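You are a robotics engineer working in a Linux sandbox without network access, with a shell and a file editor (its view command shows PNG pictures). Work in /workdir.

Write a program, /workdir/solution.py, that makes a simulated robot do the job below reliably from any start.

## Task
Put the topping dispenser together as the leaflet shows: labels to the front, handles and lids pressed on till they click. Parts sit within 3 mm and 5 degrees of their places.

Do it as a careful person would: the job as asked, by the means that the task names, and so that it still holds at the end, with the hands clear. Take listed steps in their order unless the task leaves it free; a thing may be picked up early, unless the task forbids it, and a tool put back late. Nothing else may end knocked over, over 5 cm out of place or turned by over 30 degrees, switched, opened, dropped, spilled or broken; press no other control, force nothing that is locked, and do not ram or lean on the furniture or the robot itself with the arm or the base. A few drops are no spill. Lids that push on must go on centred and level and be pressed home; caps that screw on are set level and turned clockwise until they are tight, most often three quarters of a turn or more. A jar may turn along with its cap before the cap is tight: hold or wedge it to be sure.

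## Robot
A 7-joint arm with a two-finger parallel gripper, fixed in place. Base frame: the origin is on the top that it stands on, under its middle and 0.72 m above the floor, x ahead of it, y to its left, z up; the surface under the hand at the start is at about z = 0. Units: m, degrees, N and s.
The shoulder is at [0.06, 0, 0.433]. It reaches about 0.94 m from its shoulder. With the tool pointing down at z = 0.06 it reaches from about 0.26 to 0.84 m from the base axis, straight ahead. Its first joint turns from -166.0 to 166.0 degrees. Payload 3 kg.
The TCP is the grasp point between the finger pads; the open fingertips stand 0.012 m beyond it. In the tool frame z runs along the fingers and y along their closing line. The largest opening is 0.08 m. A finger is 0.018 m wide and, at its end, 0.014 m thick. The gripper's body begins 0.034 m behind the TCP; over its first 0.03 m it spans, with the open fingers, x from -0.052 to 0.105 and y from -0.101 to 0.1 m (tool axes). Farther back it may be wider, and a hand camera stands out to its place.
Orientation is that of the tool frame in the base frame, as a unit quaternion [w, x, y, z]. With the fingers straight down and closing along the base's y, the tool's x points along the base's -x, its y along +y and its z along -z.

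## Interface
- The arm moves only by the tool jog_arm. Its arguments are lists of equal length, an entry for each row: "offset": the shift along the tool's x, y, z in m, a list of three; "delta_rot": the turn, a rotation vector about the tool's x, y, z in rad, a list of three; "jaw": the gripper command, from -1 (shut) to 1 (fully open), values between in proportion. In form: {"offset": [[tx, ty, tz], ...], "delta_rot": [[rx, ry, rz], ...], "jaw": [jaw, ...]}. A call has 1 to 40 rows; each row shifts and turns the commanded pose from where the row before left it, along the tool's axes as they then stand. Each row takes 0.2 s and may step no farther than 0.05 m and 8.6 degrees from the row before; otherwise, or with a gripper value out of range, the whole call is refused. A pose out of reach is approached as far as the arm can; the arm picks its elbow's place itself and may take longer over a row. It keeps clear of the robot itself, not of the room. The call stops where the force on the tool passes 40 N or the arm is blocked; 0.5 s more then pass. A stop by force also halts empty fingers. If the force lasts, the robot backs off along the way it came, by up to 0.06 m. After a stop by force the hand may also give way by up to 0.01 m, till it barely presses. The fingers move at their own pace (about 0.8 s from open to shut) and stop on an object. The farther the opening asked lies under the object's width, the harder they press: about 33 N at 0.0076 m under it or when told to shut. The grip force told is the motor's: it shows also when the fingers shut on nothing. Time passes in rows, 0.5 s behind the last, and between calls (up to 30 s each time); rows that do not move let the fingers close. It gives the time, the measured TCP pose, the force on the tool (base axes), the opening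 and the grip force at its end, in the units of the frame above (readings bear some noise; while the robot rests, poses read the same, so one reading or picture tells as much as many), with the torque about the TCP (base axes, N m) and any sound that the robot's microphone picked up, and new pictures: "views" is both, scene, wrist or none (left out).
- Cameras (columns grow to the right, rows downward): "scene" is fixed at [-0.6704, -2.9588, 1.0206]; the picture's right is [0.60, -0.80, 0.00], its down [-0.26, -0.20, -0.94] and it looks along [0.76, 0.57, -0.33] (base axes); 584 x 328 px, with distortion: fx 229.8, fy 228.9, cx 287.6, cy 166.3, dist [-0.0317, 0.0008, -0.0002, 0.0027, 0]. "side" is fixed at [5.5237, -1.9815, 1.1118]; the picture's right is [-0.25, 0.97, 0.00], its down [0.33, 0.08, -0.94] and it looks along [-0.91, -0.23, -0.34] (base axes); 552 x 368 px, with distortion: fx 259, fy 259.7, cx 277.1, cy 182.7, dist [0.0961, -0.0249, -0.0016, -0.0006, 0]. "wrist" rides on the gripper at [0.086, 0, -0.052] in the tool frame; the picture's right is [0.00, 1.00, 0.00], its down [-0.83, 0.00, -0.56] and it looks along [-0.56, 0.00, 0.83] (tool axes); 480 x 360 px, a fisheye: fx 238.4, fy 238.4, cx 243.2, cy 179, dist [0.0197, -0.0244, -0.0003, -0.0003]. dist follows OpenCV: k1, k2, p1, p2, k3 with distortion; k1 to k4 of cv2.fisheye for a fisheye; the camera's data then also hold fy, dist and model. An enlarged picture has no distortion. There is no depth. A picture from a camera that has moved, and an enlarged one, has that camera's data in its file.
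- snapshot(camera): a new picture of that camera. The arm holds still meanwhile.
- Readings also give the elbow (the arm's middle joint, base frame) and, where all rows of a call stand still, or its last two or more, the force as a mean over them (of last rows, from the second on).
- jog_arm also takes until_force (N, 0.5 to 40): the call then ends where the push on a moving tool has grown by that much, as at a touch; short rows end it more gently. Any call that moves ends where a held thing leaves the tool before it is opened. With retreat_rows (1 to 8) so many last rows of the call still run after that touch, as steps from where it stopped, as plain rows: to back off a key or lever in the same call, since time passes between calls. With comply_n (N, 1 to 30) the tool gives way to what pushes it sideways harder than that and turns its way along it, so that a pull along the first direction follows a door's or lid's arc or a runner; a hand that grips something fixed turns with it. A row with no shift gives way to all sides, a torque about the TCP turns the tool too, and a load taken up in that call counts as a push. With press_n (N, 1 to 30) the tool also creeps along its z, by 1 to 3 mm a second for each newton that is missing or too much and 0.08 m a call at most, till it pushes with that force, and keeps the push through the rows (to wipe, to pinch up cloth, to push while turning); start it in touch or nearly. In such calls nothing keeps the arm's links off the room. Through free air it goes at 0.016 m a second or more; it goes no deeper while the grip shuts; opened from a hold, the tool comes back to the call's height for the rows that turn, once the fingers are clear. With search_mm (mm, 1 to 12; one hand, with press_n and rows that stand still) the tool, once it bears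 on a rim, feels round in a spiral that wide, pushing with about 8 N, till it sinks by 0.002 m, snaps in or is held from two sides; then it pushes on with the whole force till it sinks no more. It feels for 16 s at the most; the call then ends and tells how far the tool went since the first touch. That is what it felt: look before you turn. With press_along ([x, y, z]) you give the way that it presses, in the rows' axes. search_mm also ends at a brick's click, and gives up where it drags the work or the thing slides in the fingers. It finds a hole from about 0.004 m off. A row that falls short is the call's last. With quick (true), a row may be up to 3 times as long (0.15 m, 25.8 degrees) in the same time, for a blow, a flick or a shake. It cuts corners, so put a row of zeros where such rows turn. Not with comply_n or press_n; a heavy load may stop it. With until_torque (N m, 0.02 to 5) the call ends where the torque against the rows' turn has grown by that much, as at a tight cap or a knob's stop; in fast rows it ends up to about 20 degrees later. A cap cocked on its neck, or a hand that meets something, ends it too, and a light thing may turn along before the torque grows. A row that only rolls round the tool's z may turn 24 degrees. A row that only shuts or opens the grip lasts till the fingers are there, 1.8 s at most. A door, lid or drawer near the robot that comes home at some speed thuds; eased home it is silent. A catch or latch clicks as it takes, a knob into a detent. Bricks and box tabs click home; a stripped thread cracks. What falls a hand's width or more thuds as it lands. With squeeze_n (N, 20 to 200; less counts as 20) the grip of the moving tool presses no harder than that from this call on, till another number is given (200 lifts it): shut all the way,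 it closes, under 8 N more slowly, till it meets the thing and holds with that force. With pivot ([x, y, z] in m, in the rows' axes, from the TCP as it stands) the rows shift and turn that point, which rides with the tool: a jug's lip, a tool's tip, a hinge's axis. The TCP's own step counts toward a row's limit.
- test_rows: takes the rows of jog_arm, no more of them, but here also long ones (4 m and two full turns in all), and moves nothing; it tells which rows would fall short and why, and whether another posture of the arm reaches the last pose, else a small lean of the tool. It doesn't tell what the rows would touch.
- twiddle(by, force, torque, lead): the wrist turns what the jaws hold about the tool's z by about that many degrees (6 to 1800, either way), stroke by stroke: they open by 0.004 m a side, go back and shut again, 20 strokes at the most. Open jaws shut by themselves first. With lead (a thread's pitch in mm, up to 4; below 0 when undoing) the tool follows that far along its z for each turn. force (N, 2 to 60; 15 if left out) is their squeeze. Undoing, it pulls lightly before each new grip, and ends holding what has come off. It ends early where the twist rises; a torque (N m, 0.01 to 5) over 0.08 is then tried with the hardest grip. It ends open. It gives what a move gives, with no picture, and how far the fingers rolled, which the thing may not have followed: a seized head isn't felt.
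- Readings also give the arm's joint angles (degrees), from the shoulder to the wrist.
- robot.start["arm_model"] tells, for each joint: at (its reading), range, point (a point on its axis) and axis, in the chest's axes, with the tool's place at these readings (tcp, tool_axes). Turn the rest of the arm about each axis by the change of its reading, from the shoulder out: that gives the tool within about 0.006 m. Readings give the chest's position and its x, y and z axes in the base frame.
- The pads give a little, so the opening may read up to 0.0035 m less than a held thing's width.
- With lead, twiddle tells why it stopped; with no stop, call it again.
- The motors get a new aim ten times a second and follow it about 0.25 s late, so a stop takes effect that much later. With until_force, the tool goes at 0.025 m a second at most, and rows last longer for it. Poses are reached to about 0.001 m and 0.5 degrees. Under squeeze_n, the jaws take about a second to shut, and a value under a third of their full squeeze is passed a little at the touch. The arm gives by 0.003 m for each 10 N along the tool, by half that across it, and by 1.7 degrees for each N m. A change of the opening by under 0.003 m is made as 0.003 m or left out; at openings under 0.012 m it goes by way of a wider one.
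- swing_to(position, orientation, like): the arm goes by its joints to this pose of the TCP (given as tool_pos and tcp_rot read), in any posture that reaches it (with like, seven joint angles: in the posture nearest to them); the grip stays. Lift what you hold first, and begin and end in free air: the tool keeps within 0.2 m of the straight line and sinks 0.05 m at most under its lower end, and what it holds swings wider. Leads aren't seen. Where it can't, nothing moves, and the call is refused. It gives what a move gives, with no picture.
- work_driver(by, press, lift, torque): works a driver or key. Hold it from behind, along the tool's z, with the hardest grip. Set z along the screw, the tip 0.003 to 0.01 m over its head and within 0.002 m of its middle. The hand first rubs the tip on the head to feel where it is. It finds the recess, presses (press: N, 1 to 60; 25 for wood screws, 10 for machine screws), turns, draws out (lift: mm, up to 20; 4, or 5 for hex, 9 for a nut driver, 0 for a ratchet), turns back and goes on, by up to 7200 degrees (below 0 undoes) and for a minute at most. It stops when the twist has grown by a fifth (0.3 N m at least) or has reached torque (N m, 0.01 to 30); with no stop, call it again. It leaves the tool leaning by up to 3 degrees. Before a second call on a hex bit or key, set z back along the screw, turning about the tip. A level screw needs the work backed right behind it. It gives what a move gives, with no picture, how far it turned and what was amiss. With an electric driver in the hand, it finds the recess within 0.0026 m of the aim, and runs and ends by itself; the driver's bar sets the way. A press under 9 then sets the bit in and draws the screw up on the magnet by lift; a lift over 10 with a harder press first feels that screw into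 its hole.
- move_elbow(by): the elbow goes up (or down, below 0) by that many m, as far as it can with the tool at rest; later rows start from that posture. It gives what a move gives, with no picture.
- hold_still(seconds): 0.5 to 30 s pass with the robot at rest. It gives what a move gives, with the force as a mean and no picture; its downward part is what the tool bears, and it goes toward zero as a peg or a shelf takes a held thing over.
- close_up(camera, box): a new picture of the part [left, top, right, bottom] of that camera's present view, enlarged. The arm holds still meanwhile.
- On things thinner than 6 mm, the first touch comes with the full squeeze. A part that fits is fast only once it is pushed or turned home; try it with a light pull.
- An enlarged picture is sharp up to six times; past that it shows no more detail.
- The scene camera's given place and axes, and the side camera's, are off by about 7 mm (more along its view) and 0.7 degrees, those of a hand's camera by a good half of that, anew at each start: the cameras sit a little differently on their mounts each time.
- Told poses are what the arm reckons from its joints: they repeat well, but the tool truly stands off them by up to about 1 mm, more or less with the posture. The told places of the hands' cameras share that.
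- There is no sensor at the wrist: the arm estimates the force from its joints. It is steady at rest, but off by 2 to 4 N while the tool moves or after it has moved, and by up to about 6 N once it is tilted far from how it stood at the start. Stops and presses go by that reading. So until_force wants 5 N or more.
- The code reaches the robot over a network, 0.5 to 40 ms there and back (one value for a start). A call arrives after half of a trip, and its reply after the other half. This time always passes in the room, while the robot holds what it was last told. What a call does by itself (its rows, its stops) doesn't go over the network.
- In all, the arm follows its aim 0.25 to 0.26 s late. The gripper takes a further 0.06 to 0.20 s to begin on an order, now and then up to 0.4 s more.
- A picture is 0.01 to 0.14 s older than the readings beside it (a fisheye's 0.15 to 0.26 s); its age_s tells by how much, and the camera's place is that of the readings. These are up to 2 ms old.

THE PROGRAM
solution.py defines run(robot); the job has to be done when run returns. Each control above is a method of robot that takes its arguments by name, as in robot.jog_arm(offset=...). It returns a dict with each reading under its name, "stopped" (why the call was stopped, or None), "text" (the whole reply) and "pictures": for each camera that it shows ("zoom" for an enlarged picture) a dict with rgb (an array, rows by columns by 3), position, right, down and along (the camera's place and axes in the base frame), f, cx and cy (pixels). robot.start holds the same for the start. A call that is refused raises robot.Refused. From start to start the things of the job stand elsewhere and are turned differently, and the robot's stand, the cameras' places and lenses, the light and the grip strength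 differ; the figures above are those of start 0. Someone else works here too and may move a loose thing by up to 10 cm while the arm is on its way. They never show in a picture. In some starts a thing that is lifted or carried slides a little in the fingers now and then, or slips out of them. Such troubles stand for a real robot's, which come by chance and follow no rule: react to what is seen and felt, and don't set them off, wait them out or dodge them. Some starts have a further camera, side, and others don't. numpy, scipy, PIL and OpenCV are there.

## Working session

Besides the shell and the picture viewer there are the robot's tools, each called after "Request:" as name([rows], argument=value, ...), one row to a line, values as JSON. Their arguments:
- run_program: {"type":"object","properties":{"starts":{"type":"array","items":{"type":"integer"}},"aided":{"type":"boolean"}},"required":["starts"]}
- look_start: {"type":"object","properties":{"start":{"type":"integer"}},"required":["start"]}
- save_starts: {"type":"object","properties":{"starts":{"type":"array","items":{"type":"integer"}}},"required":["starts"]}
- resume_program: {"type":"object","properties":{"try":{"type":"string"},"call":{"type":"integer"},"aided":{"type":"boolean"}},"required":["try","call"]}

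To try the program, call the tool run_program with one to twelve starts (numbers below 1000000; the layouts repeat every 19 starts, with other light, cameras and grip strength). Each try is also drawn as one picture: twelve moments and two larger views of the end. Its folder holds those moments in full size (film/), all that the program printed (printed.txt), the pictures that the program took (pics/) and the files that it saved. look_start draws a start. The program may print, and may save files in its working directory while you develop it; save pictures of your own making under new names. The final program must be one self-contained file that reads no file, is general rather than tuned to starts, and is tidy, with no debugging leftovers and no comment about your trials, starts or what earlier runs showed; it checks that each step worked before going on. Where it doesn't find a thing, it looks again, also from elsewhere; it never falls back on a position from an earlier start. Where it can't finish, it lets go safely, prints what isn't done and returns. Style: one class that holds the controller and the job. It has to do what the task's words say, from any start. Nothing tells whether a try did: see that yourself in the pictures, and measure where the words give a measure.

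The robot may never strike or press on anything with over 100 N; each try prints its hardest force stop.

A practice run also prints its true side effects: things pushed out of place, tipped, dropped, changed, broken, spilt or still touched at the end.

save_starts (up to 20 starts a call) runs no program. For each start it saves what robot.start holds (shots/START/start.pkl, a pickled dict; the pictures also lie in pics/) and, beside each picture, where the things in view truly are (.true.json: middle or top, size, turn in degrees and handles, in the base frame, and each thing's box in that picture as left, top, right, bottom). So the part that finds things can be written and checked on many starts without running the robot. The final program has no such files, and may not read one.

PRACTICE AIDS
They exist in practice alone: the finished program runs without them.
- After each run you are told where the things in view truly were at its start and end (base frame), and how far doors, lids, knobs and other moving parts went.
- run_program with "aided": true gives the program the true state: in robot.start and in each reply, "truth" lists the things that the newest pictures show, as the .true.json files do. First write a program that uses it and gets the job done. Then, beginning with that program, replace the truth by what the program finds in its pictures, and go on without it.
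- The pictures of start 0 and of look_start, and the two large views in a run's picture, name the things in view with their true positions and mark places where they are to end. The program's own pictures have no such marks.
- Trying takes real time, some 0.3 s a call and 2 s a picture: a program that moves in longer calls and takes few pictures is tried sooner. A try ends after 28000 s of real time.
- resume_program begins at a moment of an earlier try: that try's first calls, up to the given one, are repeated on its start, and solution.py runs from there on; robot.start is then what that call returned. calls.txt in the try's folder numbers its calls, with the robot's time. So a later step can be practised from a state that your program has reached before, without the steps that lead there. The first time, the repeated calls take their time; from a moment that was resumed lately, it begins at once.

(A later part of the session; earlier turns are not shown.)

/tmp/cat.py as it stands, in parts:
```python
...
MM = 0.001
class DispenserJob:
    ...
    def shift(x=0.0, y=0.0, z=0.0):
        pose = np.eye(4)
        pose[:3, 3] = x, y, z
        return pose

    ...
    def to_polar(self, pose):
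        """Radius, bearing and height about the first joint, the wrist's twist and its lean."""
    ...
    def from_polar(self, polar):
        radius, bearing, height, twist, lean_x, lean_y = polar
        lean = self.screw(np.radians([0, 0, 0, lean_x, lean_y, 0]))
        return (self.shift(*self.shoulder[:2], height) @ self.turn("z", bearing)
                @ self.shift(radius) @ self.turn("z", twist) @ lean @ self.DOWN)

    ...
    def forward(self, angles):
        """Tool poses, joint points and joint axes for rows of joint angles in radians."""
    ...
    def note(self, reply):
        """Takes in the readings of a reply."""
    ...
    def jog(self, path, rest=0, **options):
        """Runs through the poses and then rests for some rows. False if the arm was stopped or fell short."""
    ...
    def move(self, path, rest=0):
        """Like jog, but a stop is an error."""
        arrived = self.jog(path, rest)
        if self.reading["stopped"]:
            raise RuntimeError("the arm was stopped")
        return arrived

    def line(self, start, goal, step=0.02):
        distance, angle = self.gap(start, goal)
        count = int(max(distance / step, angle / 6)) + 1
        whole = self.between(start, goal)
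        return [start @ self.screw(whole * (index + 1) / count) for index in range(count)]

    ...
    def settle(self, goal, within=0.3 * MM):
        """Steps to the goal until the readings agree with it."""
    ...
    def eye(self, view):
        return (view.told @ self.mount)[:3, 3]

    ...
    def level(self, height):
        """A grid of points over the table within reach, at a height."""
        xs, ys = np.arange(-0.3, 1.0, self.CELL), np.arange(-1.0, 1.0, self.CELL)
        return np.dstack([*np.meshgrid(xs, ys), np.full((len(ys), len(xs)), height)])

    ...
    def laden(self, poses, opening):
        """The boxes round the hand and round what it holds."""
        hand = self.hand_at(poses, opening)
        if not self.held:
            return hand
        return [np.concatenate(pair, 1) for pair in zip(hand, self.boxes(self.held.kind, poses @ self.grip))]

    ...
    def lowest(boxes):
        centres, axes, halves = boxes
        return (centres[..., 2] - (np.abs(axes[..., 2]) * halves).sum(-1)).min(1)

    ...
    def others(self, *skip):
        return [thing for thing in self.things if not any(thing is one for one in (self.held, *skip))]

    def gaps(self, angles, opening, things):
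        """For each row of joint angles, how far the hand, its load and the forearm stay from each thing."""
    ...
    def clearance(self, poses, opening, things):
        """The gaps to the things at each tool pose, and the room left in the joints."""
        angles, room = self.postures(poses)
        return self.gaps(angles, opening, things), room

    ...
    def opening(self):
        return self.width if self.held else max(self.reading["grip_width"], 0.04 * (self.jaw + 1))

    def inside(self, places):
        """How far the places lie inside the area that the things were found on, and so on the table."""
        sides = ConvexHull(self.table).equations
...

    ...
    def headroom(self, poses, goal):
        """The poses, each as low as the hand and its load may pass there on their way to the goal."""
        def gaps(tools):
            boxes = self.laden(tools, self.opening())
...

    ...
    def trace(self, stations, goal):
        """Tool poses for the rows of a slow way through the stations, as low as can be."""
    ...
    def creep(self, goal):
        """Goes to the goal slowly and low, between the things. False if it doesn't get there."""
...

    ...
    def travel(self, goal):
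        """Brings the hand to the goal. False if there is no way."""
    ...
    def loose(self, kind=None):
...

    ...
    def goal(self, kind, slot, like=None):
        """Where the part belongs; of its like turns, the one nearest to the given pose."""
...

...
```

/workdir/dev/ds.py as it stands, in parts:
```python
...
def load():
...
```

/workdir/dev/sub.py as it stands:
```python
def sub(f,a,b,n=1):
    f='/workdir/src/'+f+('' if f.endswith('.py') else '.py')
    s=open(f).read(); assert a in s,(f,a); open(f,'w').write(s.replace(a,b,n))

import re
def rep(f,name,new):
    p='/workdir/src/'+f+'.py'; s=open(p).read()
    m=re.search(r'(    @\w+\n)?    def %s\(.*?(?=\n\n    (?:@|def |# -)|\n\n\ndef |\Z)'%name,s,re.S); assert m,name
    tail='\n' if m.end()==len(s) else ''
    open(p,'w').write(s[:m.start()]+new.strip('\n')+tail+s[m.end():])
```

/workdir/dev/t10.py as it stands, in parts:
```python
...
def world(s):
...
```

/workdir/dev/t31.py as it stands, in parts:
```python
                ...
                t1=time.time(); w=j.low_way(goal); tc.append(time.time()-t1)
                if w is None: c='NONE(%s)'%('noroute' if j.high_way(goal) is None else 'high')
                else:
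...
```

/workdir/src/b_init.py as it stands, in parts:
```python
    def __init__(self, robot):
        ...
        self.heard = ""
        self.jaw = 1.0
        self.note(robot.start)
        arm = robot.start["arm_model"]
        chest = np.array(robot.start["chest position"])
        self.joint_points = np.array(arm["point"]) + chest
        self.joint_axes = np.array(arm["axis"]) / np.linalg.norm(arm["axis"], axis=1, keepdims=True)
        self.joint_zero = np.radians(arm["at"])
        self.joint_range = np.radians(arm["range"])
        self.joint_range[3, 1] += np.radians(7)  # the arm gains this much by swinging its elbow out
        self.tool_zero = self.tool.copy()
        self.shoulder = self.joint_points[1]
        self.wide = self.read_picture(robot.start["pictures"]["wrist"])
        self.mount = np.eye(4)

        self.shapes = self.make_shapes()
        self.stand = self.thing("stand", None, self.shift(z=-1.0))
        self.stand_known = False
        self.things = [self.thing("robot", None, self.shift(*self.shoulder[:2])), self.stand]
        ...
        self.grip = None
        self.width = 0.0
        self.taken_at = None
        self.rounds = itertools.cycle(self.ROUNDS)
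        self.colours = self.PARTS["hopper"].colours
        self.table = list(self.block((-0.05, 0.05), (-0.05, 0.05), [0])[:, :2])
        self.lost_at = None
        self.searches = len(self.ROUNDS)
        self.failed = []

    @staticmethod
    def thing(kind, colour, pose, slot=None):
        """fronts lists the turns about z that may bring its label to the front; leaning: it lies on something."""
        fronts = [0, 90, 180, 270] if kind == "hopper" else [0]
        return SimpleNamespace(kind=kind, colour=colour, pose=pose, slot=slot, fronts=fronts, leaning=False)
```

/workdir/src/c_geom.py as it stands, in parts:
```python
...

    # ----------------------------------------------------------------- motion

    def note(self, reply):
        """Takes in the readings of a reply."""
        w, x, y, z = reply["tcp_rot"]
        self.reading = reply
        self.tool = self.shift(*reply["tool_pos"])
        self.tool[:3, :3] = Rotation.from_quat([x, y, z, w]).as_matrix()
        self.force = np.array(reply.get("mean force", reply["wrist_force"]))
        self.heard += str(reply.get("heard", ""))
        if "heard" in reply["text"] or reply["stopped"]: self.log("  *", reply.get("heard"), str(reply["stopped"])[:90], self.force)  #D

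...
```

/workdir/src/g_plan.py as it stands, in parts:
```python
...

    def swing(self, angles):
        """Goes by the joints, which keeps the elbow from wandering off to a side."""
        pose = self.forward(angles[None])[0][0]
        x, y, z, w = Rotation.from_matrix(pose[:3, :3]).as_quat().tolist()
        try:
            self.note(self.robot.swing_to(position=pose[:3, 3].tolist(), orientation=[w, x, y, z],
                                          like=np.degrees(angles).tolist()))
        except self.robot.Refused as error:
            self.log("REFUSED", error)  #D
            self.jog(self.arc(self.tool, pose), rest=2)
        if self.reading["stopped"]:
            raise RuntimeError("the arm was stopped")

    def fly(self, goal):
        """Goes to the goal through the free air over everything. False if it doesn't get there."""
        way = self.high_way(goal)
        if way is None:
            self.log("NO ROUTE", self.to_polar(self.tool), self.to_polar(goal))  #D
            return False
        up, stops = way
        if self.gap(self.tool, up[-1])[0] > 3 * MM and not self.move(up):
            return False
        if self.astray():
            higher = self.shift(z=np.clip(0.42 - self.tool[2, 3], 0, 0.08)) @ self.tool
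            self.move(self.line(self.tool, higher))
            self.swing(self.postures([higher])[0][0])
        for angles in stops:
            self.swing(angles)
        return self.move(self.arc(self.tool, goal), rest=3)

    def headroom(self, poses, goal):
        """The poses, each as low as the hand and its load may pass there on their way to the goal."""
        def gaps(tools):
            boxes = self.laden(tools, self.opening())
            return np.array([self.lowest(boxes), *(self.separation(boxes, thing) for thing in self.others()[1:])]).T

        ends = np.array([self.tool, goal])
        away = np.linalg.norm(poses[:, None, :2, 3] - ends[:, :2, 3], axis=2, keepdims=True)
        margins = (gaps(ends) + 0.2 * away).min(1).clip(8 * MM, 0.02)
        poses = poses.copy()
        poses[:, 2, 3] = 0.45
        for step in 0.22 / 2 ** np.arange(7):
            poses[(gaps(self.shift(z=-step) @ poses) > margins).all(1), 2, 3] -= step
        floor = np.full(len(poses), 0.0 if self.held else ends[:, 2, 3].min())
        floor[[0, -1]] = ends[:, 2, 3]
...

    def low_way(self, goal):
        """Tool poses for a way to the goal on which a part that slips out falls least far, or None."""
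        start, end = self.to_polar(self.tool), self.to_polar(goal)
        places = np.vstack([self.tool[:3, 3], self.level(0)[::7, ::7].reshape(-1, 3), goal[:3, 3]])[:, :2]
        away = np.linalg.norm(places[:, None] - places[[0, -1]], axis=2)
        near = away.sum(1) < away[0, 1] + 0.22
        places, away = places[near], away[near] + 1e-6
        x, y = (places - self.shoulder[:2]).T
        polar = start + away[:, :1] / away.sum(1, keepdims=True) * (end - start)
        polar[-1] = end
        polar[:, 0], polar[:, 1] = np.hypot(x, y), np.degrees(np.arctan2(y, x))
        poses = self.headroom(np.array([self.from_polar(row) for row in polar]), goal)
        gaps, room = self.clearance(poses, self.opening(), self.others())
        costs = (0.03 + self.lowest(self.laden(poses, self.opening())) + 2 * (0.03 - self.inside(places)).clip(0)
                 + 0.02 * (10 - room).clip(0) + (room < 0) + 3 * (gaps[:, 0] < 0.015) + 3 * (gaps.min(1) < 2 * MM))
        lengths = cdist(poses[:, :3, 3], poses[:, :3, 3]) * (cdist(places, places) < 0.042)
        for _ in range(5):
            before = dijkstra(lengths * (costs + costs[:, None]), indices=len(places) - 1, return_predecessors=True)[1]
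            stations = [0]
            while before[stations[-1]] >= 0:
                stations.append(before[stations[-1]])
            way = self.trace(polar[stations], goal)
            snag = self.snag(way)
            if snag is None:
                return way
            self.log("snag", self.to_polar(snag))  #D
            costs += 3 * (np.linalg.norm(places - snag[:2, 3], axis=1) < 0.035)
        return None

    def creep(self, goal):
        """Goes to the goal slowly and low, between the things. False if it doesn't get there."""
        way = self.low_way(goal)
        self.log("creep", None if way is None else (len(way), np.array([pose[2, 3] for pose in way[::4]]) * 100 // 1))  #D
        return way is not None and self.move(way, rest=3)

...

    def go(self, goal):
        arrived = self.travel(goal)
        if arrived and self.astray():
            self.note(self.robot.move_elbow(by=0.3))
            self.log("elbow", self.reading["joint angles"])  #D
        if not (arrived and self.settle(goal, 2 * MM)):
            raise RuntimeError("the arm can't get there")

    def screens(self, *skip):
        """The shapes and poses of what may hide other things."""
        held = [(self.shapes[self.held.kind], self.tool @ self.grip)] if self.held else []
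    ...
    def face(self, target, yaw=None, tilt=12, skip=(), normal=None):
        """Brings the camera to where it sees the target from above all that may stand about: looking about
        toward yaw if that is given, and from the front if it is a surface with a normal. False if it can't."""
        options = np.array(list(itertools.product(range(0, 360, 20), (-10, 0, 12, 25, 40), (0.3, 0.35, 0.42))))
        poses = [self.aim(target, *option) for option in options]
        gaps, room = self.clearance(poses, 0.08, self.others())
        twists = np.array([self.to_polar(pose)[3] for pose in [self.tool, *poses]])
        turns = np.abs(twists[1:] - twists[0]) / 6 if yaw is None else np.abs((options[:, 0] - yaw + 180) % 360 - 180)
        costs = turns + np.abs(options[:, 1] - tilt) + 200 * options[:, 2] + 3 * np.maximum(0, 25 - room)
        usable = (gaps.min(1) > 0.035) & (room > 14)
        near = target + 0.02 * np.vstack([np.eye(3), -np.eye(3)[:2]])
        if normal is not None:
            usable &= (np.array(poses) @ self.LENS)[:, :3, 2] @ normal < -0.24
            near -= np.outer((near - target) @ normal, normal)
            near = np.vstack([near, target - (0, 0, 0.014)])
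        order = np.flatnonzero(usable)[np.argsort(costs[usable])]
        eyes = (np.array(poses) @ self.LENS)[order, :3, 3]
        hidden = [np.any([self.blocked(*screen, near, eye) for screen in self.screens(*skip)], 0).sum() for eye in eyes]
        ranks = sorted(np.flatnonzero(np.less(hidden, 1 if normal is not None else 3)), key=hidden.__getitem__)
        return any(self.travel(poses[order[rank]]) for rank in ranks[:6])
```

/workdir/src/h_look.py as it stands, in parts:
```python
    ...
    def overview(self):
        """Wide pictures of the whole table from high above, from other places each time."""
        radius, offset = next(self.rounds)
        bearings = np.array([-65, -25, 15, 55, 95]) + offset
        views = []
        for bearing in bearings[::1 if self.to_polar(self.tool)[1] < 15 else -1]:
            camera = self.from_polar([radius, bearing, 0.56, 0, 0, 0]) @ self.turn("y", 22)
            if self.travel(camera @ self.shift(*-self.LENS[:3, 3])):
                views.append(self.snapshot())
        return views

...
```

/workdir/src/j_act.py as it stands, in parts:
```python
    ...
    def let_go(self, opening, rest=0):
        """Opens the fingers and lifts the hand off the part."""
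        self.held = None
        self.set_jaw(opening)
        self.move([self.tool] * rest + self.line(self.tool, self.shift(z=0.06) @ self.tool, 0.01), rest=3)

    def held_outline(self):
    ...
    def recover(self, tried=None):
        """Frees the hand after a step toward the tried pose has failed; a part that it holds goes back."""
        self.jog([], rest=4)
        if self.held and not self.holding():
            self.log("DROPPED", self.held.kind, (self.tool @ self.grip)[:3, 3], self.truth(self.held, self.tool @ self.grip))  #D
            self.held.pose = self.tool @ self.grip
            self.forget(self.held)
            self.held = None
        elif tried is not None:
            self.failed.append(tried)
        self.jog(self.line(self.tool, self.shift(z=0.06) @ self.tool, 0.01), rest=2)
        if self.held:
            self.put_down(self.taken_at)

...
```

```bash
cd /workdir; for s in 1 6 18; do echo "== $s"; grep -E "PLAN|ERROR|DROPPED|NO ROUTE|elbow" runs/024_start$s/log.txt | cut -c1-170 | head -24; done; ls runs/024_start1 | head -8; tail -3 runs/024_start1/calls.txt | cut -c1-400
```

```text
== 1
 246  118 PLAN chute 1 chute fit 20 42.72 [0.235 -42.25 0.147 0.404 0 20.00]
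 268  143 ERROR chute 1 the arm was stopped
 269  144 DROPPED chute [0.299 -0.122 0.126] T[-15.00 -98.40 139.70] y4.7 t90
 314  179 PLAN chute 1 chute move 20 125.44 [0.492 5.83 0.028 24.17 0 20.00]
 336  215 ERROR chute 1 the fingers missed the chute
 383  254 PLAN chute 1 chute move 20 175.62 [0.492 5.83 0.028 24.17 0 20.00]
 405  289 ERROR chute 1 the fingers missed the chute
 456  330 PLAN chute 1 chute fit -10 49.27 [0.235 -42.25 0.147 180.40 0 -10.00]
 464  344 elbow (-7.90 14.80 -4.50 154.60 -65.30 4.70 99.30)
 496  372 elbow (-4.80 16.90 -43.10 148.70 -158.90 -30.50 -25.10)
 527  393 PLAN chute 0 chute move 20 462.48 [0.324 -12.84 0.028 12.84 0 20.00]
 531  397 ERROR chute 0 the arm can't get there
 532  399 PLAN chute 0 chute move 20 562.48 [0.324 -12.84 0.028 12.84 0 20.00]
 535  403 ERROR chute 0 the arm can't get there
 537  405 PLAN chute 0 chute move 20 662.48 [0.324 -12.84 0.028 12.84 0 20.00]
 540  408 ERROR chute 0 the arm can't get there
 542  410 PLAN chute 0 chute move 20 762.48 [0.324 -12.84 0.028 12.84 0 20.00]
 544  414 ERROR chute 0 the arm can't get there
 546  416 PLAN chute 0 chute move 20 862.48 [0.324 -12.84 0.028 12.84 0 20.00]
 549  420 ERROR chute 0 the arm can't get there
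 550  422 PLAN chute 0 chute move 20 962.48 [0.324 -12.84 0.028 12.84 0 20.00]
 570  452 ERROR chute 0 the fingers missed the chute
 618  496 PLAN chute 0 chute move 20 1061.57 [0.324 -12.84 0.028 12.84 0 20.00]
 637  530 ERROR chute 0 the fingers missed the chute
== 6
 246  129 PLAN chute 1 chute fit 10 7.37 [0.289 -7.96 0.147 -35.01 0 10.00]
 271  157 elbow (-33.60 -8.20 27.70 169.80 21.60 27.50 16.10)
 298  179 PLAN chute 0 chute fit 20 24.77 [0.356 5.40 0.147 131.73 0 20.00]
 354  236 PLAN wheel 1 wheel fit 20 69.26 [0.254 -1.47 0.134 143.94 30.57 18.11]
 416  288 PLAN wheel 0 wheel move 0 97.30 [0.542 -8.37 0.018 98.37 0 0]
 449  328 PLAN wheel 0 wheel fit 0 55.70 [0.328 11.08 0.13 126.33 0 0]
 507  380 PLAN handle 1 handle move -25 138.16 [0.5 -10.82 0.021 -49.18 0 47.00]
 536  414 elbow (-4.00 55.30 -17.90 98.70 44.30 76.40 10.10)
 545  423 PLAN handle 1 handle fit 20 63.01 [0.251 -1.24 0.134 141.07 15.30 19.53]
 603  482 PLAN handle 0 handle move -25 105.17 [0.432 -26.02 0.021 -93.98 0 47.00]
 606  486 ERROR handle 0 the arm can't get there
 608  488 PLAN handle 0 handle move -25 105.17 [0.432 -26.02 0.021 -93.98 0 47.00]
 611  492 ERROR handle 0 the arm can't get there
 613  494 PLAN handle 0 handle move -25 98.23 [0.439 -24.76 0.021 24.76 0 47.00]
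 638  528 elbow (-8.10 50.10 -11.30 108.00 -5.20 67.40 -14.80)
 647  538 PLAN handle 0 handle fit 10 25.54 [0.327 11.41 0.13 125.76 0 10.00]
 733  628 PLAN hopper 1 hopper move 40 96.54 [0.294 -42.78 0.08 -77.22 -0 40.00]
 746  655 ERROR hopper 1 the hand can't get down to the hopper
 748  658 PLAN hopper 1 hopper move 40 146.29 [0.294 -42.78 0.08 -77.22 -0 40.00]
 760  683 ERROR hopper 1 the hand can't get down to the hopper
 763  687 PLAN hopper 1 hopper move 40 195.63 [0.294 -42.78 0.08 -77.22 -0 40.00]
 776  712 ERROR hopper 1 the hand can't get down to the hopper
 779  715 PLAN hopper 1 hopper move 40 247.50 [0.294 -42.78 0.08 -77.22 -0 40.00]
 791  740 ERROR hopper 1 the hand can't get down to the hopper
== 18
 250  146 PLAN chute 0 chute fit 10 7.34 [0.312 54.55 0.147 2.43 0 10.00]
 279  179 elbow (107.20 -6.50 -55.90 165.10 -12.30 29.40 6.30)
 305  200 PLAN chute 1 chute fit -10 6.92 [0.331 36.97 0.147 109.87 -0 -10.00]
 366  257 PLAN wheel 0 wheel fit 10 103.34 [0.265 54.81 0.133 184.89 30.14 9.06]
 395  290 ERROR wheel 0 the arm can't get there
 409  303 elbow (68.90 48.90 -12.50 107.30 12.40 34.80 -23.50)
 429  314 PLAN wheel 0 wheel fit 10 145.40 [0.266 54.27 0.134 2.74 -0 10.00]
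 452  345 ERROR wheel 0 the arm was stopped
 452  346 DROPPED wheel [0.338 0.391 0.049] T[-4.20 -10.10 31.40] y-8.2 t90
 476  371 PLAN wheel 0 wheel fit 10 108.15 [0.266 54.27 0.134 2.74 -0 10.00]
 503  404 elbow (82.40 -14.60 -34.20 173.10 -18.80 30.50 9.70)
 535  429 PLAN wheel 1 wheel fit 0 101.30 [0.291 34.01 0.13 203.05 0 -0]
 563  465 elbow (-99.60 15.00 120.10 173.10 -42.70 19.20 -174.90)
 620  518 PLAN handle 0 handle move -25 175.00 [0.503 45.73 0.021 -45.73 0 47.00]
 624  525 ERROR handle 0 the arm can't get there
 629  528 PLAN handle 0 handle move -25 175.00 [0.503 45.73 0.021 -45.73 0 47.00]
 633  534 ERROR handle 0 the arm can't get there
 638  536 PLAN handle 0 handle move -25 175.00 [0.503 45.73 0.021 -45.73 0 47.00]
 651  564 elbow (56.70 40.00 -18.80 121.10 -71.20 5.70 114.30)
 656  570 ERROR handle 0 the hand can't get down to the handle
 662  574 PLAN handle 0 handle move -25 175.07 [0.503 45.74 0.021 -45.74 0 47.00]
 687  610 elbow (43.30 53.90 -7.00 98.20 33.70 72.90 13.60)
 694  619 PLAN handle 0 handle fit 10 108.80 [0.262 54.40 0.134 2.57 0 10.00]
 721  656 elbow (116.40 11.10 -45.30 173.60 51.40 13.40 -37.80)
calls.txt
d001.pkl
d001_study_hopper.jpg
d002.pkl
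d002_study_hopper.jpg
d003.pkl
d003_study_wheel.jpg
d004.pkl
496 1052.5 s jog_arm
497 1054.8 s jog_arm
498 1058.4 s jog_arm
```

```bash
cd /workdir; ls runs | tail -5; cut -c1-200 runs/025_start*/log.txt | head -40; cat dev/t10.py; cat dev/off.py | head -40; sed -n '/def hand_boxes/,/^    def /p' src/*.py
```

```text
024_start4
024_start6
024_start7
024_start8
025_start17
from off import *
import pickle
D=load()
LEAF={7:(0.041,0.52,85),14:(0.033,0.474,85),16:(0.031,0.468,84),17:(0.074,0.525,93),2:(0.05,0.46,90),11:(0.03,0.46,90),13:(0.03,0.46,90),15:(0.06,0.47,90)}
Job.find_label=lambda self,h:True
def world(s):
    d=D[s]; j=job(d)
    for t in d['truth']:
        k=KIND.get(t['name'])
        if not k: continue
        P=tpose(j,t)
        if k=='handle': P=P@j.shift(z=0.01)@j.turn('x',-90)
        j.things.append(j.thing(k,t['name'].split()[0],P))
        if k=='stand': j.stand=j.things[-1]
    if not any(t.kind=='leaflet' for t in j.things): j.things.append(j.thing('leaflet',None,j.shift(*LEAF[s][:2])@j.turn('z',LEAF[s][2])))
    return j
if __name__=='__main__':
  for s in D:
    j=world(s); placed={}; out=[]; t0=time.time()
    for k,spec in j.PARTS.items():
        for slot in (0,1):
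            mate=j.stand.pose@j.shift(0.1*slot-0.05) if k=='chute' else placed[spec.onto,slot].pose
            goal=mate@j.shift(*np.array(spec.place)*MM)
            c=[t for t in j.things if t.kind==k and t.slot is None and (k!='hopper' or t.colour==('green','orange')[slot])]
            if k=='handle':
                p=c[0]; gs=j.grasps(k,j.shift(0.5,0,0.016),(-30,-20,-10,0,10,20,30)); cs=j.seat_strain(p,goal,gs)[0].min(1)+[abs(g.tilt)/2 for g in gs]; g,cost=gs[cs.argmin()],cs.min()
            else:
                pl=[j.plan_direct(p,goal) for p in c]; i=np.argmin([x[1] for x in pl]); p=c[i]; g,cost=pl[i]
            out.append('%s %s/%.0f'%(k[:2],g.tilt if g else '-',cost))
            p.pose=goal; p.slot=slot; placed[k,slot]=p
    print(s,' | '.join(out),'%.0fs'%(time.time()-t0))
import sys,glob,numpy as np,cv2,time
sys.path.insert(0,'/workdir/dev')
from ds import load,sheet
from types import SimpleNamespace
def source():
    return ''.join(open(f).read() for f in sorted(glob.glob('/workdir/src/*.py')))
NS={}
exec(compile(source(),'/tmp/cat.py','exec'),NS); open('/tmp/cat.py','w').write(source())
Job=NS['DispenserJob']; MM=0.001
Job.log=lambda self,*a:None
def job(d):
    return Job(SimpleNamespace(start=d['start']))
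KIND={'dispenser stand':'stand','chute':'chute','paddle wheel':'wheel','green hopper':'hopper','orange hopper':'hopper','dispenser handle':'handle','hopper lid':'lid','leaflet':'leaflet'}
def tpose(j,t):
    k=KIND[t['name']]
    return j.shift(t['centre'][0],t['centre'][1],0.018 if k=='wheel' else 0)@j.turn('z',t['yaw'])
def draw(j,v,items,scale=2,screens=(),gamma=0.7):
    im=cv2.resize((255*(v.rgb/255.)**gamma).astype('uint8'),None,fx=scale,fy=scale,interpolation=cv2.INTER_CUBIC)
    for shape,pose in items:
        idx,n,w=j.edges(v,shape,pose,[*screens,*j.hand(v)])
        if not len(idx): continue
        p=j.project(v,j.apply(pose,shape.points[idx])); m,c=j.find_edges(v,p,n,2)
        for q,mm,cc in zip(p,m,c):
            col=(0,255,0) if abs(mm)<0.8 and cc>0.3 else (255,255,0) if abs(mm)<1.5 and cc>0.3 else (255,0,255)
            cv2.circle(im,tuple(int(round(x*8)) for x in (q+0.5)*scale-0.5),int(8*max(1,scale*1.0)),col,-1,cv2.LINE_AA,3)
    return im[::-1,::-1]
def err(j,a,b):
    s=j.between(a,b); return np.r_[s[:3]*1000,np.degrees(s[3:])]
np.set_printoptions(precision=2,suppress=True,linewidth=170)
Job.delta=lambda *a,**k:0; Job.truth=lambda *a,**k:0; Job.show=lambda *a,**k:0
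    def hand_boxes(opening):
        """The hand as boxes (x, y and z limits in mm, tool frame); the first six are its fingers."""
        gap = opening / MM / 2
        fingers = [((-half, half), sorted((side * gap, side * (gap + thick))), zs) for side in (-1, 1)
                   for half, thick, zs in ((9.5, 15, (-4.5, 12)), (10.5, 22, (-14, -4.5)), (11, 27, (-34, -14)))]
        return np.array(fingers + [
            ((-22, 22), (-101, 101), (-60, -34)), ((-32, 32), (-101, 101), (-110, -55)),
            ((-52, -28), (-25, 25), (-85, -40)), ((-48, 48), (-48, 48), (-260, -110)),
            ((30, 90), (-15, 15), (-110, -60)), ((68, 105), (-22, 22), (-75, -34))], float)

    def hand(self, view):
```

```bash
cd /workdir; ls runs/025_start17; cut -c1-220 runs/025_start17/printed.txt | head -30; cat dev/x_swing.py | head -50; python3 - <<'E'
import sys; sys.path.insert(0,'dev')
from t10 import *
j=world(0)
print(np.degrees(j.joint_range)); print(j.joint_points); print(j.joint_axes)
for s in D:
    j=world(s); print(s, j.to_polar(j.stand.pose@j.DOWN)[[0,1,3]].round(2), np.degrees(j.joint_zero).round(0), j.shoulder.round(3), min((round(j.to_polar(t.pose@j.DOWN)[0],3),t.kind) for t in j.loose()))
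E
```

```text
calls.txt
film
film.png
log.txt
pics
printed.txt
solution.py
go             dt 2.40 maxdq 51.4 dist 374 err 0.9mm 0.18deg qerr 1.7
clock: 2.4
tool_pos: [0.4047, -0.2901, 0.3296]
tcp_rot: [0.0, 0.343, 0.939, 0.001]
wrist_force: [2.0, 0.9, 0.3]
wrist_torque: [-0.17, 0.23, 0.0]
grip_width: 0.08
gripper_force: 0.2
joint angles: [-38.4, -8.0, -1.7, 144.3, -0.2, 43.7, 0.2]
elbow: [0.0881, -0.0251, 0.7571]
chest position: [0.0, -0.0, 0.433]
chest axes: [[1.0, -0.0001, 0.0], [0.0001, 1.0, 0.0], [0.0, 0.0, 1.0]]
side 0.005     dt 0.80 maxdq 1.7 dist 6 err 0.4mm 0.15deg qerr 1.4
side 0.02      dt 0.80 maxdq 1.4 dist 20 err 0.6mm 0.02deg qerr 0.3
side 0.04      dt 0.90 maxdq 4.8 dist 40 err 0.5mm 0.15deg qerr 2.1
side 0.08      dt 1.00 maxdq 12.2 dist 80 err 0.7mm 0.28deg qerr 1.0
side 0.16      dt 2.00 maxdq 21.2 dist 159 err 1.2mm 0.15deg qerr 0.8
side 0.3       dt 1.80 maxdq 39.0 dist 295 err 0.4mm 0.13deg qerr 0.8
twist 10       dt 1.70 maxdq 9.6 dist 0 err 0.4mm 0.44deg qerr 0.4
twist 20       dt 1.30 maxdq 20.0 dist 0 err 0.5mm 0.29deg qerr 1.0
twist 45       dt 1.70 maxdq 45.1 dist 1 err 0.3mm 0.18deg qerr 3.7
twist 90       dt 2.90 maxdq 90.2 dist 0 err 0.6mm 0.02deg qerr 4.4
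back           dt 4.60 maxdq 164.3 dist 561 err 0.7mm 0.29deg qerr 2.8
out 0.02       dt 0.80 maxdq 3.8 dist 21 err 0.4mm 0.18deg qerr 2.9
out 0.05       dt 1.00 maxdq 9.5 dist 50 err 0.7mm 0.21deg qerr 3.1
out 0.1        dt 1.40 maxdq 21.6 dist 100 err 0.3mm 0.18deg qerr 3.3
back           dt 1.90 maxdq 44.0 dist 220 err 0.6mm 0.26deg qerr 1.2
null 5         dt 0.90 maxdq 3.9 dist 4 err 0.4mm 0.42deg qerr 0.5
null 15        dt 1.10 maxdq 15.3 dist 14 err 0.4mm 0.16deg qerr 0.3
null 30        dt 1.50 maxdq 30.3 dist 40 err 0.3mm 0.22deg qerr 2.0
def run(robot):
    j=DispenserJob(robot); j.log=lambda *a:print(*a)
    np.set_printoptions(precision=1,suppress=True,linewidth=200)
    def hop(name,q):
        t=j.reading['clock']; q0=np.array(j.reading['joint angles']); P=j.forward(q[None])[0][0]; P0=j.tool
        j.swing(q); g=j.gap(j.tool,P)
        print('%-14s dt %.2f maxdq %.1f dist %.0f err %.1fmm %.2fdeg qerr %.1f'%(name,j.reading['clock']-t,np.abs(np.degrees(q)-q0).max(),j.gap(P0,P)[0]*1000,g[0]*1000,g[1],np.abs(np.degrees(q)-j.reading['joint angles']).max()))
    can=lambda *p:j.postures([j.from_polar(p)])[0][0]
    hop('go',can(0.45,-40,0.33,0,0,0)); r=0.45;b=-40
    print(j.reading['text'][:600])
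    for d in (0.005,0.02,0.04,0.08,0.16,0.3):
        b+=np.degrees(d/r); hop('side %g'%d,can(r,b,0.33,0,0,0))
    tw=0
    for d in (10,20,45,90):
        tw+=d; hop('twist %g'%d,can(r,b,0.33,tw,0,0))
    hop('back',can(0.45,-40,0.33,0,0,0))
    for d in (0.02,0.05,0.1):
        r+=d; hop('out %g'%d,can(r,-40,0.33,0,0,0))
    hop('back',can(0.4,-40,0.33,0,0,0))
    q=can(0.4,-40,0.33,0,0,0)
    for d in (5,15,30,-50):
        q=q+np.radians([d,0,-d,0,0,0,0]); hop('null %g'%d,q)
    for q4 in (168,171,173,173.9):
        q=np.radians([-40,-35,0,q4,0,45,0]); hop('q4 %g'%q4,q); print(j.to_polar(j.tool)*[1000,1,1000,1,1,1])
    hop('back',can(0.45,-40,0.33,0,0,0))
    j.move(j.arc(j.tool,j.from_polar([0.45,-40,0.33,90,0,0]))); print(j.reading['joint angles'])
    j.jog([],rest=20); print(j.reading['joint angles'])
[[-164.  164.]
 [ -99.   99.]
 [-164.  164.]
 [   6.  181.]
 [-164.  164.]
 [ -33.  179.]
 [-209.  119.]]
[[ 0.06 -0.    0.43]
 [ 0.06 -0.    0.43]
 [-0.02 -0.01  0.74]
 [ 0.06 -0.04  0.76]
 [ 0.38 -0.12  0.55]
 [ 0.38 -0.12  0.55]
 [ 0.47 -0.14  0.44]]
[[ 0.    0.    1.  ]
 [-0.15  0.99  0.  ]
 [-0.25 -0.04  0.97]
 [ 0.31  0.94  0.12]
 [ 0.71 -0.14 -0.69]
 [ 0.2   0.98  0.  ]
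 [-0.    0.   -1.  ]]
0 [  0.32 -31.95 194.95] [  9. -15. -28. 148.  -9.  46. -11.] [ 0.06 -0.    0.43] (np.float64(0.192), 'hopper')
1 [  0.28 -41.57 179.57] [-41.   3.  -2. 134.   0.  43. -42.] [0.06 0.   0.43] (np.float64(0.264), 'hopper')
2 [   0.37   41.8  -105.8 ] [ 11. -17.   2. 146.   1.  51.  13.] [0.06 0.   0.43] (np.float64(0.219), 'hopper')
3 [ 0.39 36.65 78.35] [ 62. -20.   1. 151.   1.  48.  63.] [ 0.06 -0.    0.43] (np.float64(0.319), 'hopper')
4 [  0.42  42.32 218.68] [ 66. -19.   2. 149.   1.  50.  67.] [0.06 0.   0.43] (np.float64(0.351), 'chute')
5 [ 0.4  63.48 41.52] [ 76.  -6.   4. 142.   1.  44.  79.] [0.06 0.   0.43] (np.float64(0.234), 'chute')
6 [   0.32   -0.16 -132.84] [ 19. -18.   2. 159.   1.  39.  20.] [ 0.06 -0.    0.43] (np.float64(0.197), 'hopper')
7 [  0.33  51.76 206.24] [ 15.  -3.   1. 141.   0.  42.  16.] [0.06 0.   0.43] (np.float64(0.281), 'hopper')
8 [  0.57  64.13 -63.13] [ 78.  -3.   2. 130.   0.  54.  80.] [0.06 0.   0.43] (np.float64(0.304), 'lid')
9 [  0.39  54.03 223.97] [ 60. -19.   1. 156.   1.  43.  61.] [0.06 0.   0.43] (np.float64(0.235), 'hopper')
10 [ 0.34 38.18 55.82] [ 76. -24.   2. 158.   1.  46.  77.] [0.06 0.   0.43] (np.float64(0.292), 'hopper')
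11 [ 0.44 48.94 62.06] [-12. -28.  -0. 155.  -0.  53. -13.] [0.06 0.   0.43] (np.float64(0.219), 'hopper')
12 [  0.4   -5.08 133.08] [-63. -12.  -0. 154.  -0.  38. -63.] [0.06 0.   0.43] (np.float64(0.255), 'chute')
13 [ 0.34 46.91 44.09] [  7. -10.   2. 149.   1.  41.   9.] [ 0.06 -0.    0.43] (np.float64(0.253), 'hopper')
14 [ 0.31 53.76 25.24] [ 11. -15.   2. 147.   1.  48.  13.] [0.06 0.   0.43] (np.float64(0.288), 'chute')
15 [  0.34  37.08 102.92] [  0. -11.   1. 149.   0.  41.   1.] [0.06 0.   0.43] (np.float64(0.318), 'chute')
16 [  0.33  49.27 128.73] [-20.   4.  21. 137.  -2.  39.   4.] [0.06 0.   0.43] (np.float64(0.215), 'chute')
17 [ 0.36 46.22 36.78] [ 11. -20.   1. 154.   0.  47.  12.] [0.06 0.   0.43] (np.float64(0.242), 'hopper')
18 [  0.31  45.66 -78.66] [ 78. -23.   3. 156.   2.  48.  80.] [ 0.06 -0.    0.43] (np.float64(0.235), 'hopper')
```

```bash
cd /workdir; cp -r src bak/src_ctx6; cat > /tmp/e1.py <<'E'
import sys; sys.path.insert(0,'dev')
from sub import *
sub('a_head','import re\n','')
sub('b_init','''        self.joint_range = np.radians(arm["range"])
        self.joint_range[3, 1] += np.radians(7)  # the arm gains this much by swinging its elbow out
''','''        self.joint_range = np.radians(np.array(arm["range"]) + (2, -2))
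''')
sub('b_init','''        self.failed = []
''','''        self.failed = []
        self.random = np.random.default_rng(0)
''')
rep('c_geom','postures','''
    def solve(self, poses, angles, high, easing=0):
        """Joint angles for the poses from a first guess, no higher than the limits, and whether they
        reach them. In the first rounds, as many as easing tells, the elbow is brought up."""
        low = self.joint_range[:, 0]
        for index in range(easing + 15):
            angles = np.clip(angles, low, high)
            tool, points, axes = self.forward(angles)
            turn = poses[:, :3, :3] @ tool[:, :3, :3].transpose(0, 2, 1)
            error = np.c_[poses[:, :3, 3] - tool[:, :3, 3], 0.3 * Rotation.from_matrix(turn).as_rotvec()]
            jacobian = np.concatenate([np.cross(axes, tool[:, None, :3, 3] - points), 0.3 * axes], 2)
            jacobian[np.where(np.einsum("nij,nj->ni", jacobian, error) > 0, angles >= high, angles <= low)] = 0
            inverse = jacobian @ np.linalg.inv(jacobian.transpose(0, 2, 1) @ jacobian + 2e-4 * np.eye(6))
            ease = -0.3 * angles * [0, 0, 1, 0, 1, 0, 0] * (index < easing)
            step = np.einsum("nij,nj->ni", inverse, error - np.einsum("nij,ni->nj", jacobian, ease)) + ease
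            angles = angles + np.clip(step, -0.25, 0.25)
        return np.clip(angles, low, high), np.linalg.norm(error, axis=1) < MM

    def postures(self, poses):
        """Elbow-up joint angles for the poses, and the room left to the limits: in degrees, below 0 if out of reach.

        Close to the robot the elbow has to swing out, which does as much as bending it by some degrees more.
        """
        poses = np.array(poses)
        polar = np.array([self.to_polar(pose) for pose in poses])
        angles = np.radians(np.tile([0.0, 15, 0, 125, 0, 40, 0], (len(poses), 1)))
        angles[:, 0], angles[:, 6] = np.radians([polar[:, 1], -polar[:, 3]])
        low, high = self.joint_range.T
        farther = high + np.radians([0, 0, 0, 9, 0, 0, 0])
        angles, reached = self.solve(poses, angles, farther, 25)
        room = np.degrees(np.minimum(angles - low, farther - angles)) * [1, 1, 1, 2, 1, 1, 0.5]
        room = np.minimum(room.min(1), np.degrees(angles[:, 3]) - 35)
        bent = angles[:, 3] > high[3]
        if bent.any():
            angles[bent], reached[bent] = self.solve(poses[bent], angles[bent] + (-0.1, 0, 0.1, 0, 0.05, 0, 0), high)
        return angles, np.where(reached, room, -1.0)
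''')
sub('c_geom','''        self.force = np''','''        self.angles = np.radians(reply["joint angles"])
        self.force = np''')
E
python3 /tmp/e1.py; cat > dev/t40.py <<'E'
from t10 import *
j=world(0)
for z in (0.03,0.08,0.134,0.2,0.3):
    for r in (0.18,0.2,0.22,0.24,0.26,0.28,0.3):
        P=[j.from_polar([r,0,z,30,lx,ly]) for lx,ly in ((0,0),(15,0))]
        a,room=j.postures(P)
        if room.min()<20 and room.max()>=0: print(z,r,np.degrees(a[0]).round(0),room[0].round(1),'|',np.degrees(a[1]).round(0),room[1].round(1))
t=time.time(); j.postures([j.from_polar([0.3+i*0.001,0,0.1,30,0,0]) for i in range(300)]); print(time.time()-t)
t=time.time(); j.postures([j.from_polar([0.3,0,0.1,30,0,0])]); print(time.time()-t)
q=np.tile(j.angles,(20,1)); t=time.time(); j.gaps(q,0.08,j.others()); print(time.time()-t)
E
OMP_NUM_THREADS=1 python3 dev/t40.py
```

```text
0.03 0.18 [ 10.  51. -10. 172. -12. -31. -18.] -1.0 | [  25.   37.  -12.  159.  116.   25. -134.] 36.3
0.03 0.2 [ -0.  42.   0. 171.  -0. -31. -30.] -1.0 | [  20.   37.   -9.  157.  112.   21. -132.] 37.7
0.03 0.22 [ -0.  43.   0. 170.  -0. -31. -30.] -1.0 | [-30.  41.  15. 168.  -1. -16. -47.] 14.9
0.03 0.24 [ -0.  43.   0. 168.  -0. -30. -30.] 0.8 | [-29.  40.  15. 165.  -4. -13. -43.] 18.2
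0.03 0.26 [ -0.  41.   0. 166.  -0. -26. -30.] 4.5 | [-29.  39.  15. 163.  -4. -10. -42.] 21.3
0.03 0.28 [ -0.  40.   0. 163.  -0. -23. -30.] 8.1 | [-29.  39.  16. 160.  -3.  -7. -42.] 24.3
0.03 0.3 [ -0.  39.   0. 161.  -0. -20. -30.] 11.4 | [-29.  39.  17. 157.  -3.  -4. -42.] 27.2
0.08 0.18 [-36.  39.  43. 172.  57. -31. -80.] -1.0 | [  14.   23.   -3.  166.  105.   16. -125.] 29.9
0.08 0.2 [-34.  38.  41. 172.  52. -31. -77.] -1.0 | [  -0.   24.    9.  164.   99.   11. -121.] 33.9
0.08 0.22 [-31.  37.  37. 172.  44. -31. -69.] -1.0 | [ -10.   24.   16.  163.   90.    7. -114.] 36.4
0.08 0.24 [-21.  32.  28. 172.  35. -25. -60.] 8.8 | [-38.  27.  25. 171.   4.  -5. -48.] 20.1
0.08 0.26 [ -0.  27.   0. 172.  -0. -19. -30.] 12.3 | [-37.  27.  24. 168.  -2.  -2. -43.] 25.8
0.08 0.28 [ -0.  26.   0. 169.  -0. -15. -30.] 15.6 | [-37.  27.  25. 165.  -1.   0. -42.] 31.5
0.08 0.3 [ -0.  26.   0. 166.  -0. -12. -30.] 18.6 | [-35.  27.  25. 162.   1.   3. -43.] 34.0
0.134 0.18 [  22.   12.   -0.  168.  133.    0. -142.] 0.0 | [ -72.   36.   73.  172.   92.  -22. -123.] -1.0
0.134 0.22 [-53.  32.  66. 172.  79. -30. -98.] 0.0 | [ 49.   9. -39. 172.  72.  21. -92.] -1.0
0.134 0.24 [-24.  15.  41. 172.  75. -10. -88.] 1.7 | [ -9.   7.  13. 172.  55.  15. -81.] 18.9
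0.134 0.26 [ -6.  12.  22. 172.  59.  -5. -74.] 7.9 | [-13.   8.  16. 169.  49.  15. -75.] 23.5
0.134 0.28 [ -0.  11.  10. 172.  35.  -3. -55.] 14.2 | [-17.   9.  19. 167.  42.  15. -70.] 28.3
0.2 0.24 [-60. -75.  94. 172.  90.  76. -81.] -1.0 | [-68. -51.  82. 172.  77.  68. -88.] 5.4
0.2 0.26 [-60. -71.  93. 172.  90.  72. -81.] -1.0 | [-49. -18.  54. 172.  50.  37. -72.] 12.6
0.2 0.28 [-58. -27.  78. 172.  64.  30. -72.] 7.4 | [  5.  -9.  -8. 171.  24.  28. -55.] 19.8
0.2 0.3 [-45. -12.  56. 172.  35.  18. -53.] 14.4 | [  3.  -6.  -5. 168.  25.  29. -56.] 27.0
0.3 0.22 [ 59. -97. -69. 172. -68. 102.  22.] -1.0 | [-67. -88.  65. 172.  65. 106. -89.] 3.9
0.3 0.24 [-56. -97.  69. 172.  71.  99. -80.] -1.0 | [-49. -56.  49. 172.  50.  76. -74.] 10.2
0.3 0.26 [-55. -84.  68. 172.  68.  87. -78.] 5.1 | [-16. -37.  11. 172.  23.  56. -52.] 16.6
0.3 0.28 [-40. -51.  51. 172.  47.  57. -63.] 11.7 | [  0. -32.  -7. 169.  11.  51. -43.] 23.2
0.3 0.3 [  0. -33.  -0. 172.   0.  41. -30.] 18.2 | [  1. -27.  -7. 166.  12.  50. -44.] 29.8
0.07354283332824707
0.00918889045715332
0.002570629119873047
```

```bash
cd /workdir; cat > /tmp/e2.py <<'E'
import sys,re; sys.path.insert(0,'dev')
from sub import *
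def drop(f,name):
    p='/workdir/src/'+f+'.py'; s=open(p).read()
    m=re.search(r'(    @\w+\n)?    def %s\(.*?\n\n(?=    (?:@|def |# -))'%name,s,re.S); assert m,name
    open(p,'w').write(s[:m.start()]+s[m.end():])
sub('b_init','+ (2, -2))','+ (1, -1))')
sub('c_geom','farther = high + np.radians([0, 0, 0, 9, 0, 0, 0])','farther = high + np.radians([0, 0, 0, 8, 0, 0, 0])')
sub('c_geom','return angles, np.where(reached, room, -1.0)','return angles, np.where(reached & (angles[:, 1] > np.radians(-65)), room, -1.0)')
sub('c_geom','''    # ----------------------------------------------------------------- motion
''','''    def nearby(self, poses):
        """Joint angles for the poses that follow on from the present ones, a step nearer to elbow-up,
        and whether they reach them."""
        change = self.postures(poses)[0] - self.angles
        change *= 0.45 / np.abs(change).max(1, keepdims=True).clip(0.45)
        return self.solve(np.array(poses), self.angles + change, self.joint_range[:, 1])

    # ----------------------------------------------------------------- motion
''')
drop('c_geom','arc')
for n in ('astray','perch','snag'): drop('g_plan',n)
rep('g_plan','high_way','''
    @staticmethod
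    def cheapest(costs):
        """The nodes on the cheapest way from the first to the last; a cost of 0 means no link. Empty if there is none."""
        after = dijkstra(costs, indices=len(costs) - 1, return_predecessors=True)[1]
        nodes = [0]
        while after[nodes[-1]] >= 0:
            nodes.append(after[nodes[-1]])
        return nodes if len(nodes) > 1 else []

    def leeway(self, angles):
        """For each row of joint angles: the tool pose, and the height over the table and the gaps to all things."""
        poses = self.forward(angles)[0]
        return poses, np.c_[self.lowest(self.laden(poses, self.opening())), self.gaps(angles, self.opening(), self.others())]

    def safe(self, angles, ends):
        """Which rows of joint angles keep well over the table and off all things; the nearer
        they are to one of the ends, as leeway gives them, the more it counts that those don't."""
        (poses, gaps), (end_poses, end_gaps) = self.leeway(angles), ends
        turned = np.arccos(((np.einsum("nij,mij->nm", poses[:, :3, :3], end_poses[:, :3, :3]) - 1) / 2).clip(-1, 1))
        away = (cdist(poses[:, :2, 3], end_poses[:, :2, 3]) + 0.1 * turned - 0.015).clip(0)
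        need = (np.minimum(end_gaps - 3 * MM, 2 * MM) + 0.25 * away[..., None]).min(1).clip(None, 0.025)
        need[:, 0] = (end_gaps[:, 0] - 3 * MM + 0.6 * away).min(1).clip(None, 0.115)
        return (gaps > need).all(1)

    def sweep_of(self, first, last):
        """Joint angles at short steps from one posture to another."""
        return np.linspace(first, last, int(np.abs(last - first).max() / 0.04) + 6)

    def route(self, goal):
        """Postures that lead to the goal by the joints, through free air. Empty if none are found."""
        (last,), (room,) = self.postures([goal])
        if room < 0:
            return []
        ends, vias = self.leeway(np.array([self.angles, last])), []
        a, b = self.to_polar(self.tool), self.to_polar(goal)
        for end in (a, b):
            offsets = self.random.uniform((-0.1, -30, 0, -30, 0, 0), (0.3, 30, 0.4, 30, 0, 0), (60, 6))
            offsets *= self.random.uniform(0.1, 1, (60, 1))
            vias += [end + (0, 0, up, 0, 0, 0) for up in (0.03, 0.06, 0.1, 0.15, 0.22, 0.3)]
            vias += [end * (1, 1, 1, 1, *[index % 2] * 2) + offset for index, offset in enumerate(offsets)]
        vias += [[radius, bearing, height, twist, 0, 0] for bearing, twist in np.linspace(a, b, 5)[:, [1, 3]]
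                 for radius, height in ((0.36, 0.34), (0.42, 0.46), (0.55, 0.4))]
        vias = [self.from_polar(via) for via in vias]
        angles, room = self.postures(vias)
        angles = np.vstack([self.nearby(vias[:66])[0], angles[room > 0]])
        nodes = np.vstack([self.angles, angles[self.safe(angles, ends)], last])
        costs = 0.8 + cdist(nodes, nodes, "chebyshev") + 0.2 * cdist(nodes, nodes)
        passed = set()
        for _ in range(600):
            way = self.cheapest(costs)
            for link in set(zip(way, way[1:])) - passed:
                angles = self.sweep_of(*nodes[list(link)])
                places = self.forward(angles)[0][:, :3, 3]
                bulge = places - np.linspace(places[0], places[-1], len(places))
                if (np.linalg.norm(bulge, axis=1).max() > 0.16 or places[:, 2].min() < places[[0, -1], 2].min() - 0.03
                        or not self.safe(angles, ends).all()):
                    costs[link] = costs[link[::-1]] = np.inf
                    break
                passed.add(link)
            else:
                return nodes[way[1:]]
        return []
''')
rep('g_plan','swing','''
    def swing(self, angles):
        """Goes by the joints, which keeps the elbow from wandering off to a side. False if that is refused."""
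        pose = self.forward(angles[None])[0][0]
        x, y, z, w = Rotation.from_matrix(pose[:3, :3]).as_quat().tolist()
        try:
            self.note(self.robot.swing_to(position=pose[:3, 3].tolist(), orientation=[w, x, y, z],
                                          like=np.degrees(angles).tolist()))
        except self.robot.Refused as error:
            self.log("REFUSED", error)  #D
            return False
        if np.abs(self.angles - angles).max() > 0.15: self.log("swing off", np.degrees(angles), np.degrees(self.angles))  #D
        if self.reading["stopped"]:
            raise RuntimeError("the arm was stopped")
        return True
''')
rep('g_plan','fly','''
    def fly(self, goal):
        """Goes to the goal through the free air over everything. False if it doesn't get there."""
        for _ in range(3):
            way = self.route(goal)
            if len(way) != 1: self.log("route", len(way), self.to_polar(self.tool), self.to_polar(goal))  #D
            if len(way) and all(map(self.swing, way)):
                return self.move([], rest=2)
        return False

    def follow(self, way):
        """Runs along the tool poses: by rows, or in small hops by the joints where those are short
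        of room or the elbow has wandered off. False if it doesn't get to the end."""
        upright, room = self.postures([self.tool, *way])
        done, hopped = 0, False
        while done < len(way):
            count = min(np.argmax([*room[done + 1:done + 13] < 12, True]), len(way) - done)
            hopped = count == 0 or not hopped and np.abs(upright[done] - self.angles).max() > 0.4
            if hopped:
                count = min(2, len(way) - done)
                (angles,), (reached,) = self.nearby([way[done + count - 1]])
                gaps = self.leeway(self.sweep_of(self.angles, angles))[1]
                clear = (gaps > np.minimum(gaps[[0, -1]].min(0) - 2 * MM, 4 * MM)).all()
                self.log("hop", reached, clear, np.degrees(self.angles).round(), np.degrees(angles).round())  #D
                if not reached:
                    return False
            if not (hopped and clear and self.swing(angles) or self.move(way[done:done + count])):
                return False
            done += count
        return self.move([], rest=2)
''')
rep('g_plan','low_way','''
    def low_way(self, goal):
        """Tool poses for a way to the goal on which a part that slips out falls least far, or None."""
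        start, end = self.to_polar(self.tool), self.to_polar(goal)
        places = np.vstack([self.tool[:3, 3], self.level(0)[::7, ::7].reshape(-1, 3), goal[:3, 3]])[:, :2]
        away = np.linalg.norm(places[:, None] - places[[0, -1]], axis=2)
        near = away.sum(1) < away[0, 1] + 0.22
        places, away = places[near], away[near] + 1e-6
        x, y = (places - self.shoulder[:2]).T
        polar = start + away[:, :1] / away.sum(1, keepdims=True) * (end - start)
        polar[-1] = end
        polar[:, 0], polar[:, 1] = np.hypot(x, y), np.degrees(np.arctan2(y, x))
        poses = self.headroom(np.array([self.from_polar(row) for row in polar]), goal)
        gaps, room = self.clearance(poses, self.opening(), self.others())
        costs = (0.03 + self.lowest(self.laden(poses, self.opening())) + 2 * (0.03 - self.inside(places)).clip(0)
                 + 0.02 * (12 - room).clip(0) + 3 * ((room < 0) | (gaps[:, 0] < 0.02) | (gaps.min(1) < 2 * MM)))
        lengths = cdist(poses[:, :3, 3], poses[:, :3, 3]) * (cdist(places, places) < 0.042)
        for _ in range(6):
            way = self.trace(polar[self.cheapest(lengths * (costs + costs[:, None]))], goal)
            gaps, room = self.clearance(way, self.opening(), self.others())
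            snags = np.array(way)[(gaps.min(1) < 2 * MM) | (room < 0), :2, 3]
            if not len(snags):
                return way
            self.log("snag", snags[0], gaps.min(), room.min())  #D
            costs += 3 * (cdist(places, snags).min(1) < 0.03)
        return None
''')
sub('g_plan','return way is not None and self.move(way, rest=3)','return way is not None and self.follow(way)')
drop('g_plan','travel')
rep('g_plan','go','''
    def go(self, goal):
        """Brings the hand to the goal, low if it holds something."""
        if not ((self.held and self.creep(goal) or self.fly(goal)) and self.settle(goal, 2 * MM)):
            raise RuntimeError("the arm can't get there")

    def rise(self, height):
        """Lifts the hand straight up, as far as it reaches."""
        self.follow(self.line(self.tool, self.shift(z=height) @ self.tool, 0.01))
''')
sub('g_plan','self.travel(poses','self.fly(poses')
sub('h_look','self.travel(camera','self.fly(camera')
sub('j_act','''        self.move([self.tool] * rest + self.line(self.tool, self.shift(z=0.06) @ self.tool, 0.01), rest=3)
''','''        self.move([], rest)
        self.rise(0.06)
''')
sub('j_act','''        self.jog(self.line(self.tool, self.shift(z=0.06) @ self.tool, 0.01), rest=2)
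''','''        self.rise(0.06)
''')
E
python3 /tmp/e2.py; grep -n "self.travel\|self.arc\|astray\|\.sweep(" src/*.py
```

```text
src/h_look.py:34:        for pose in self.sweep(shape, heights, views, count):
```

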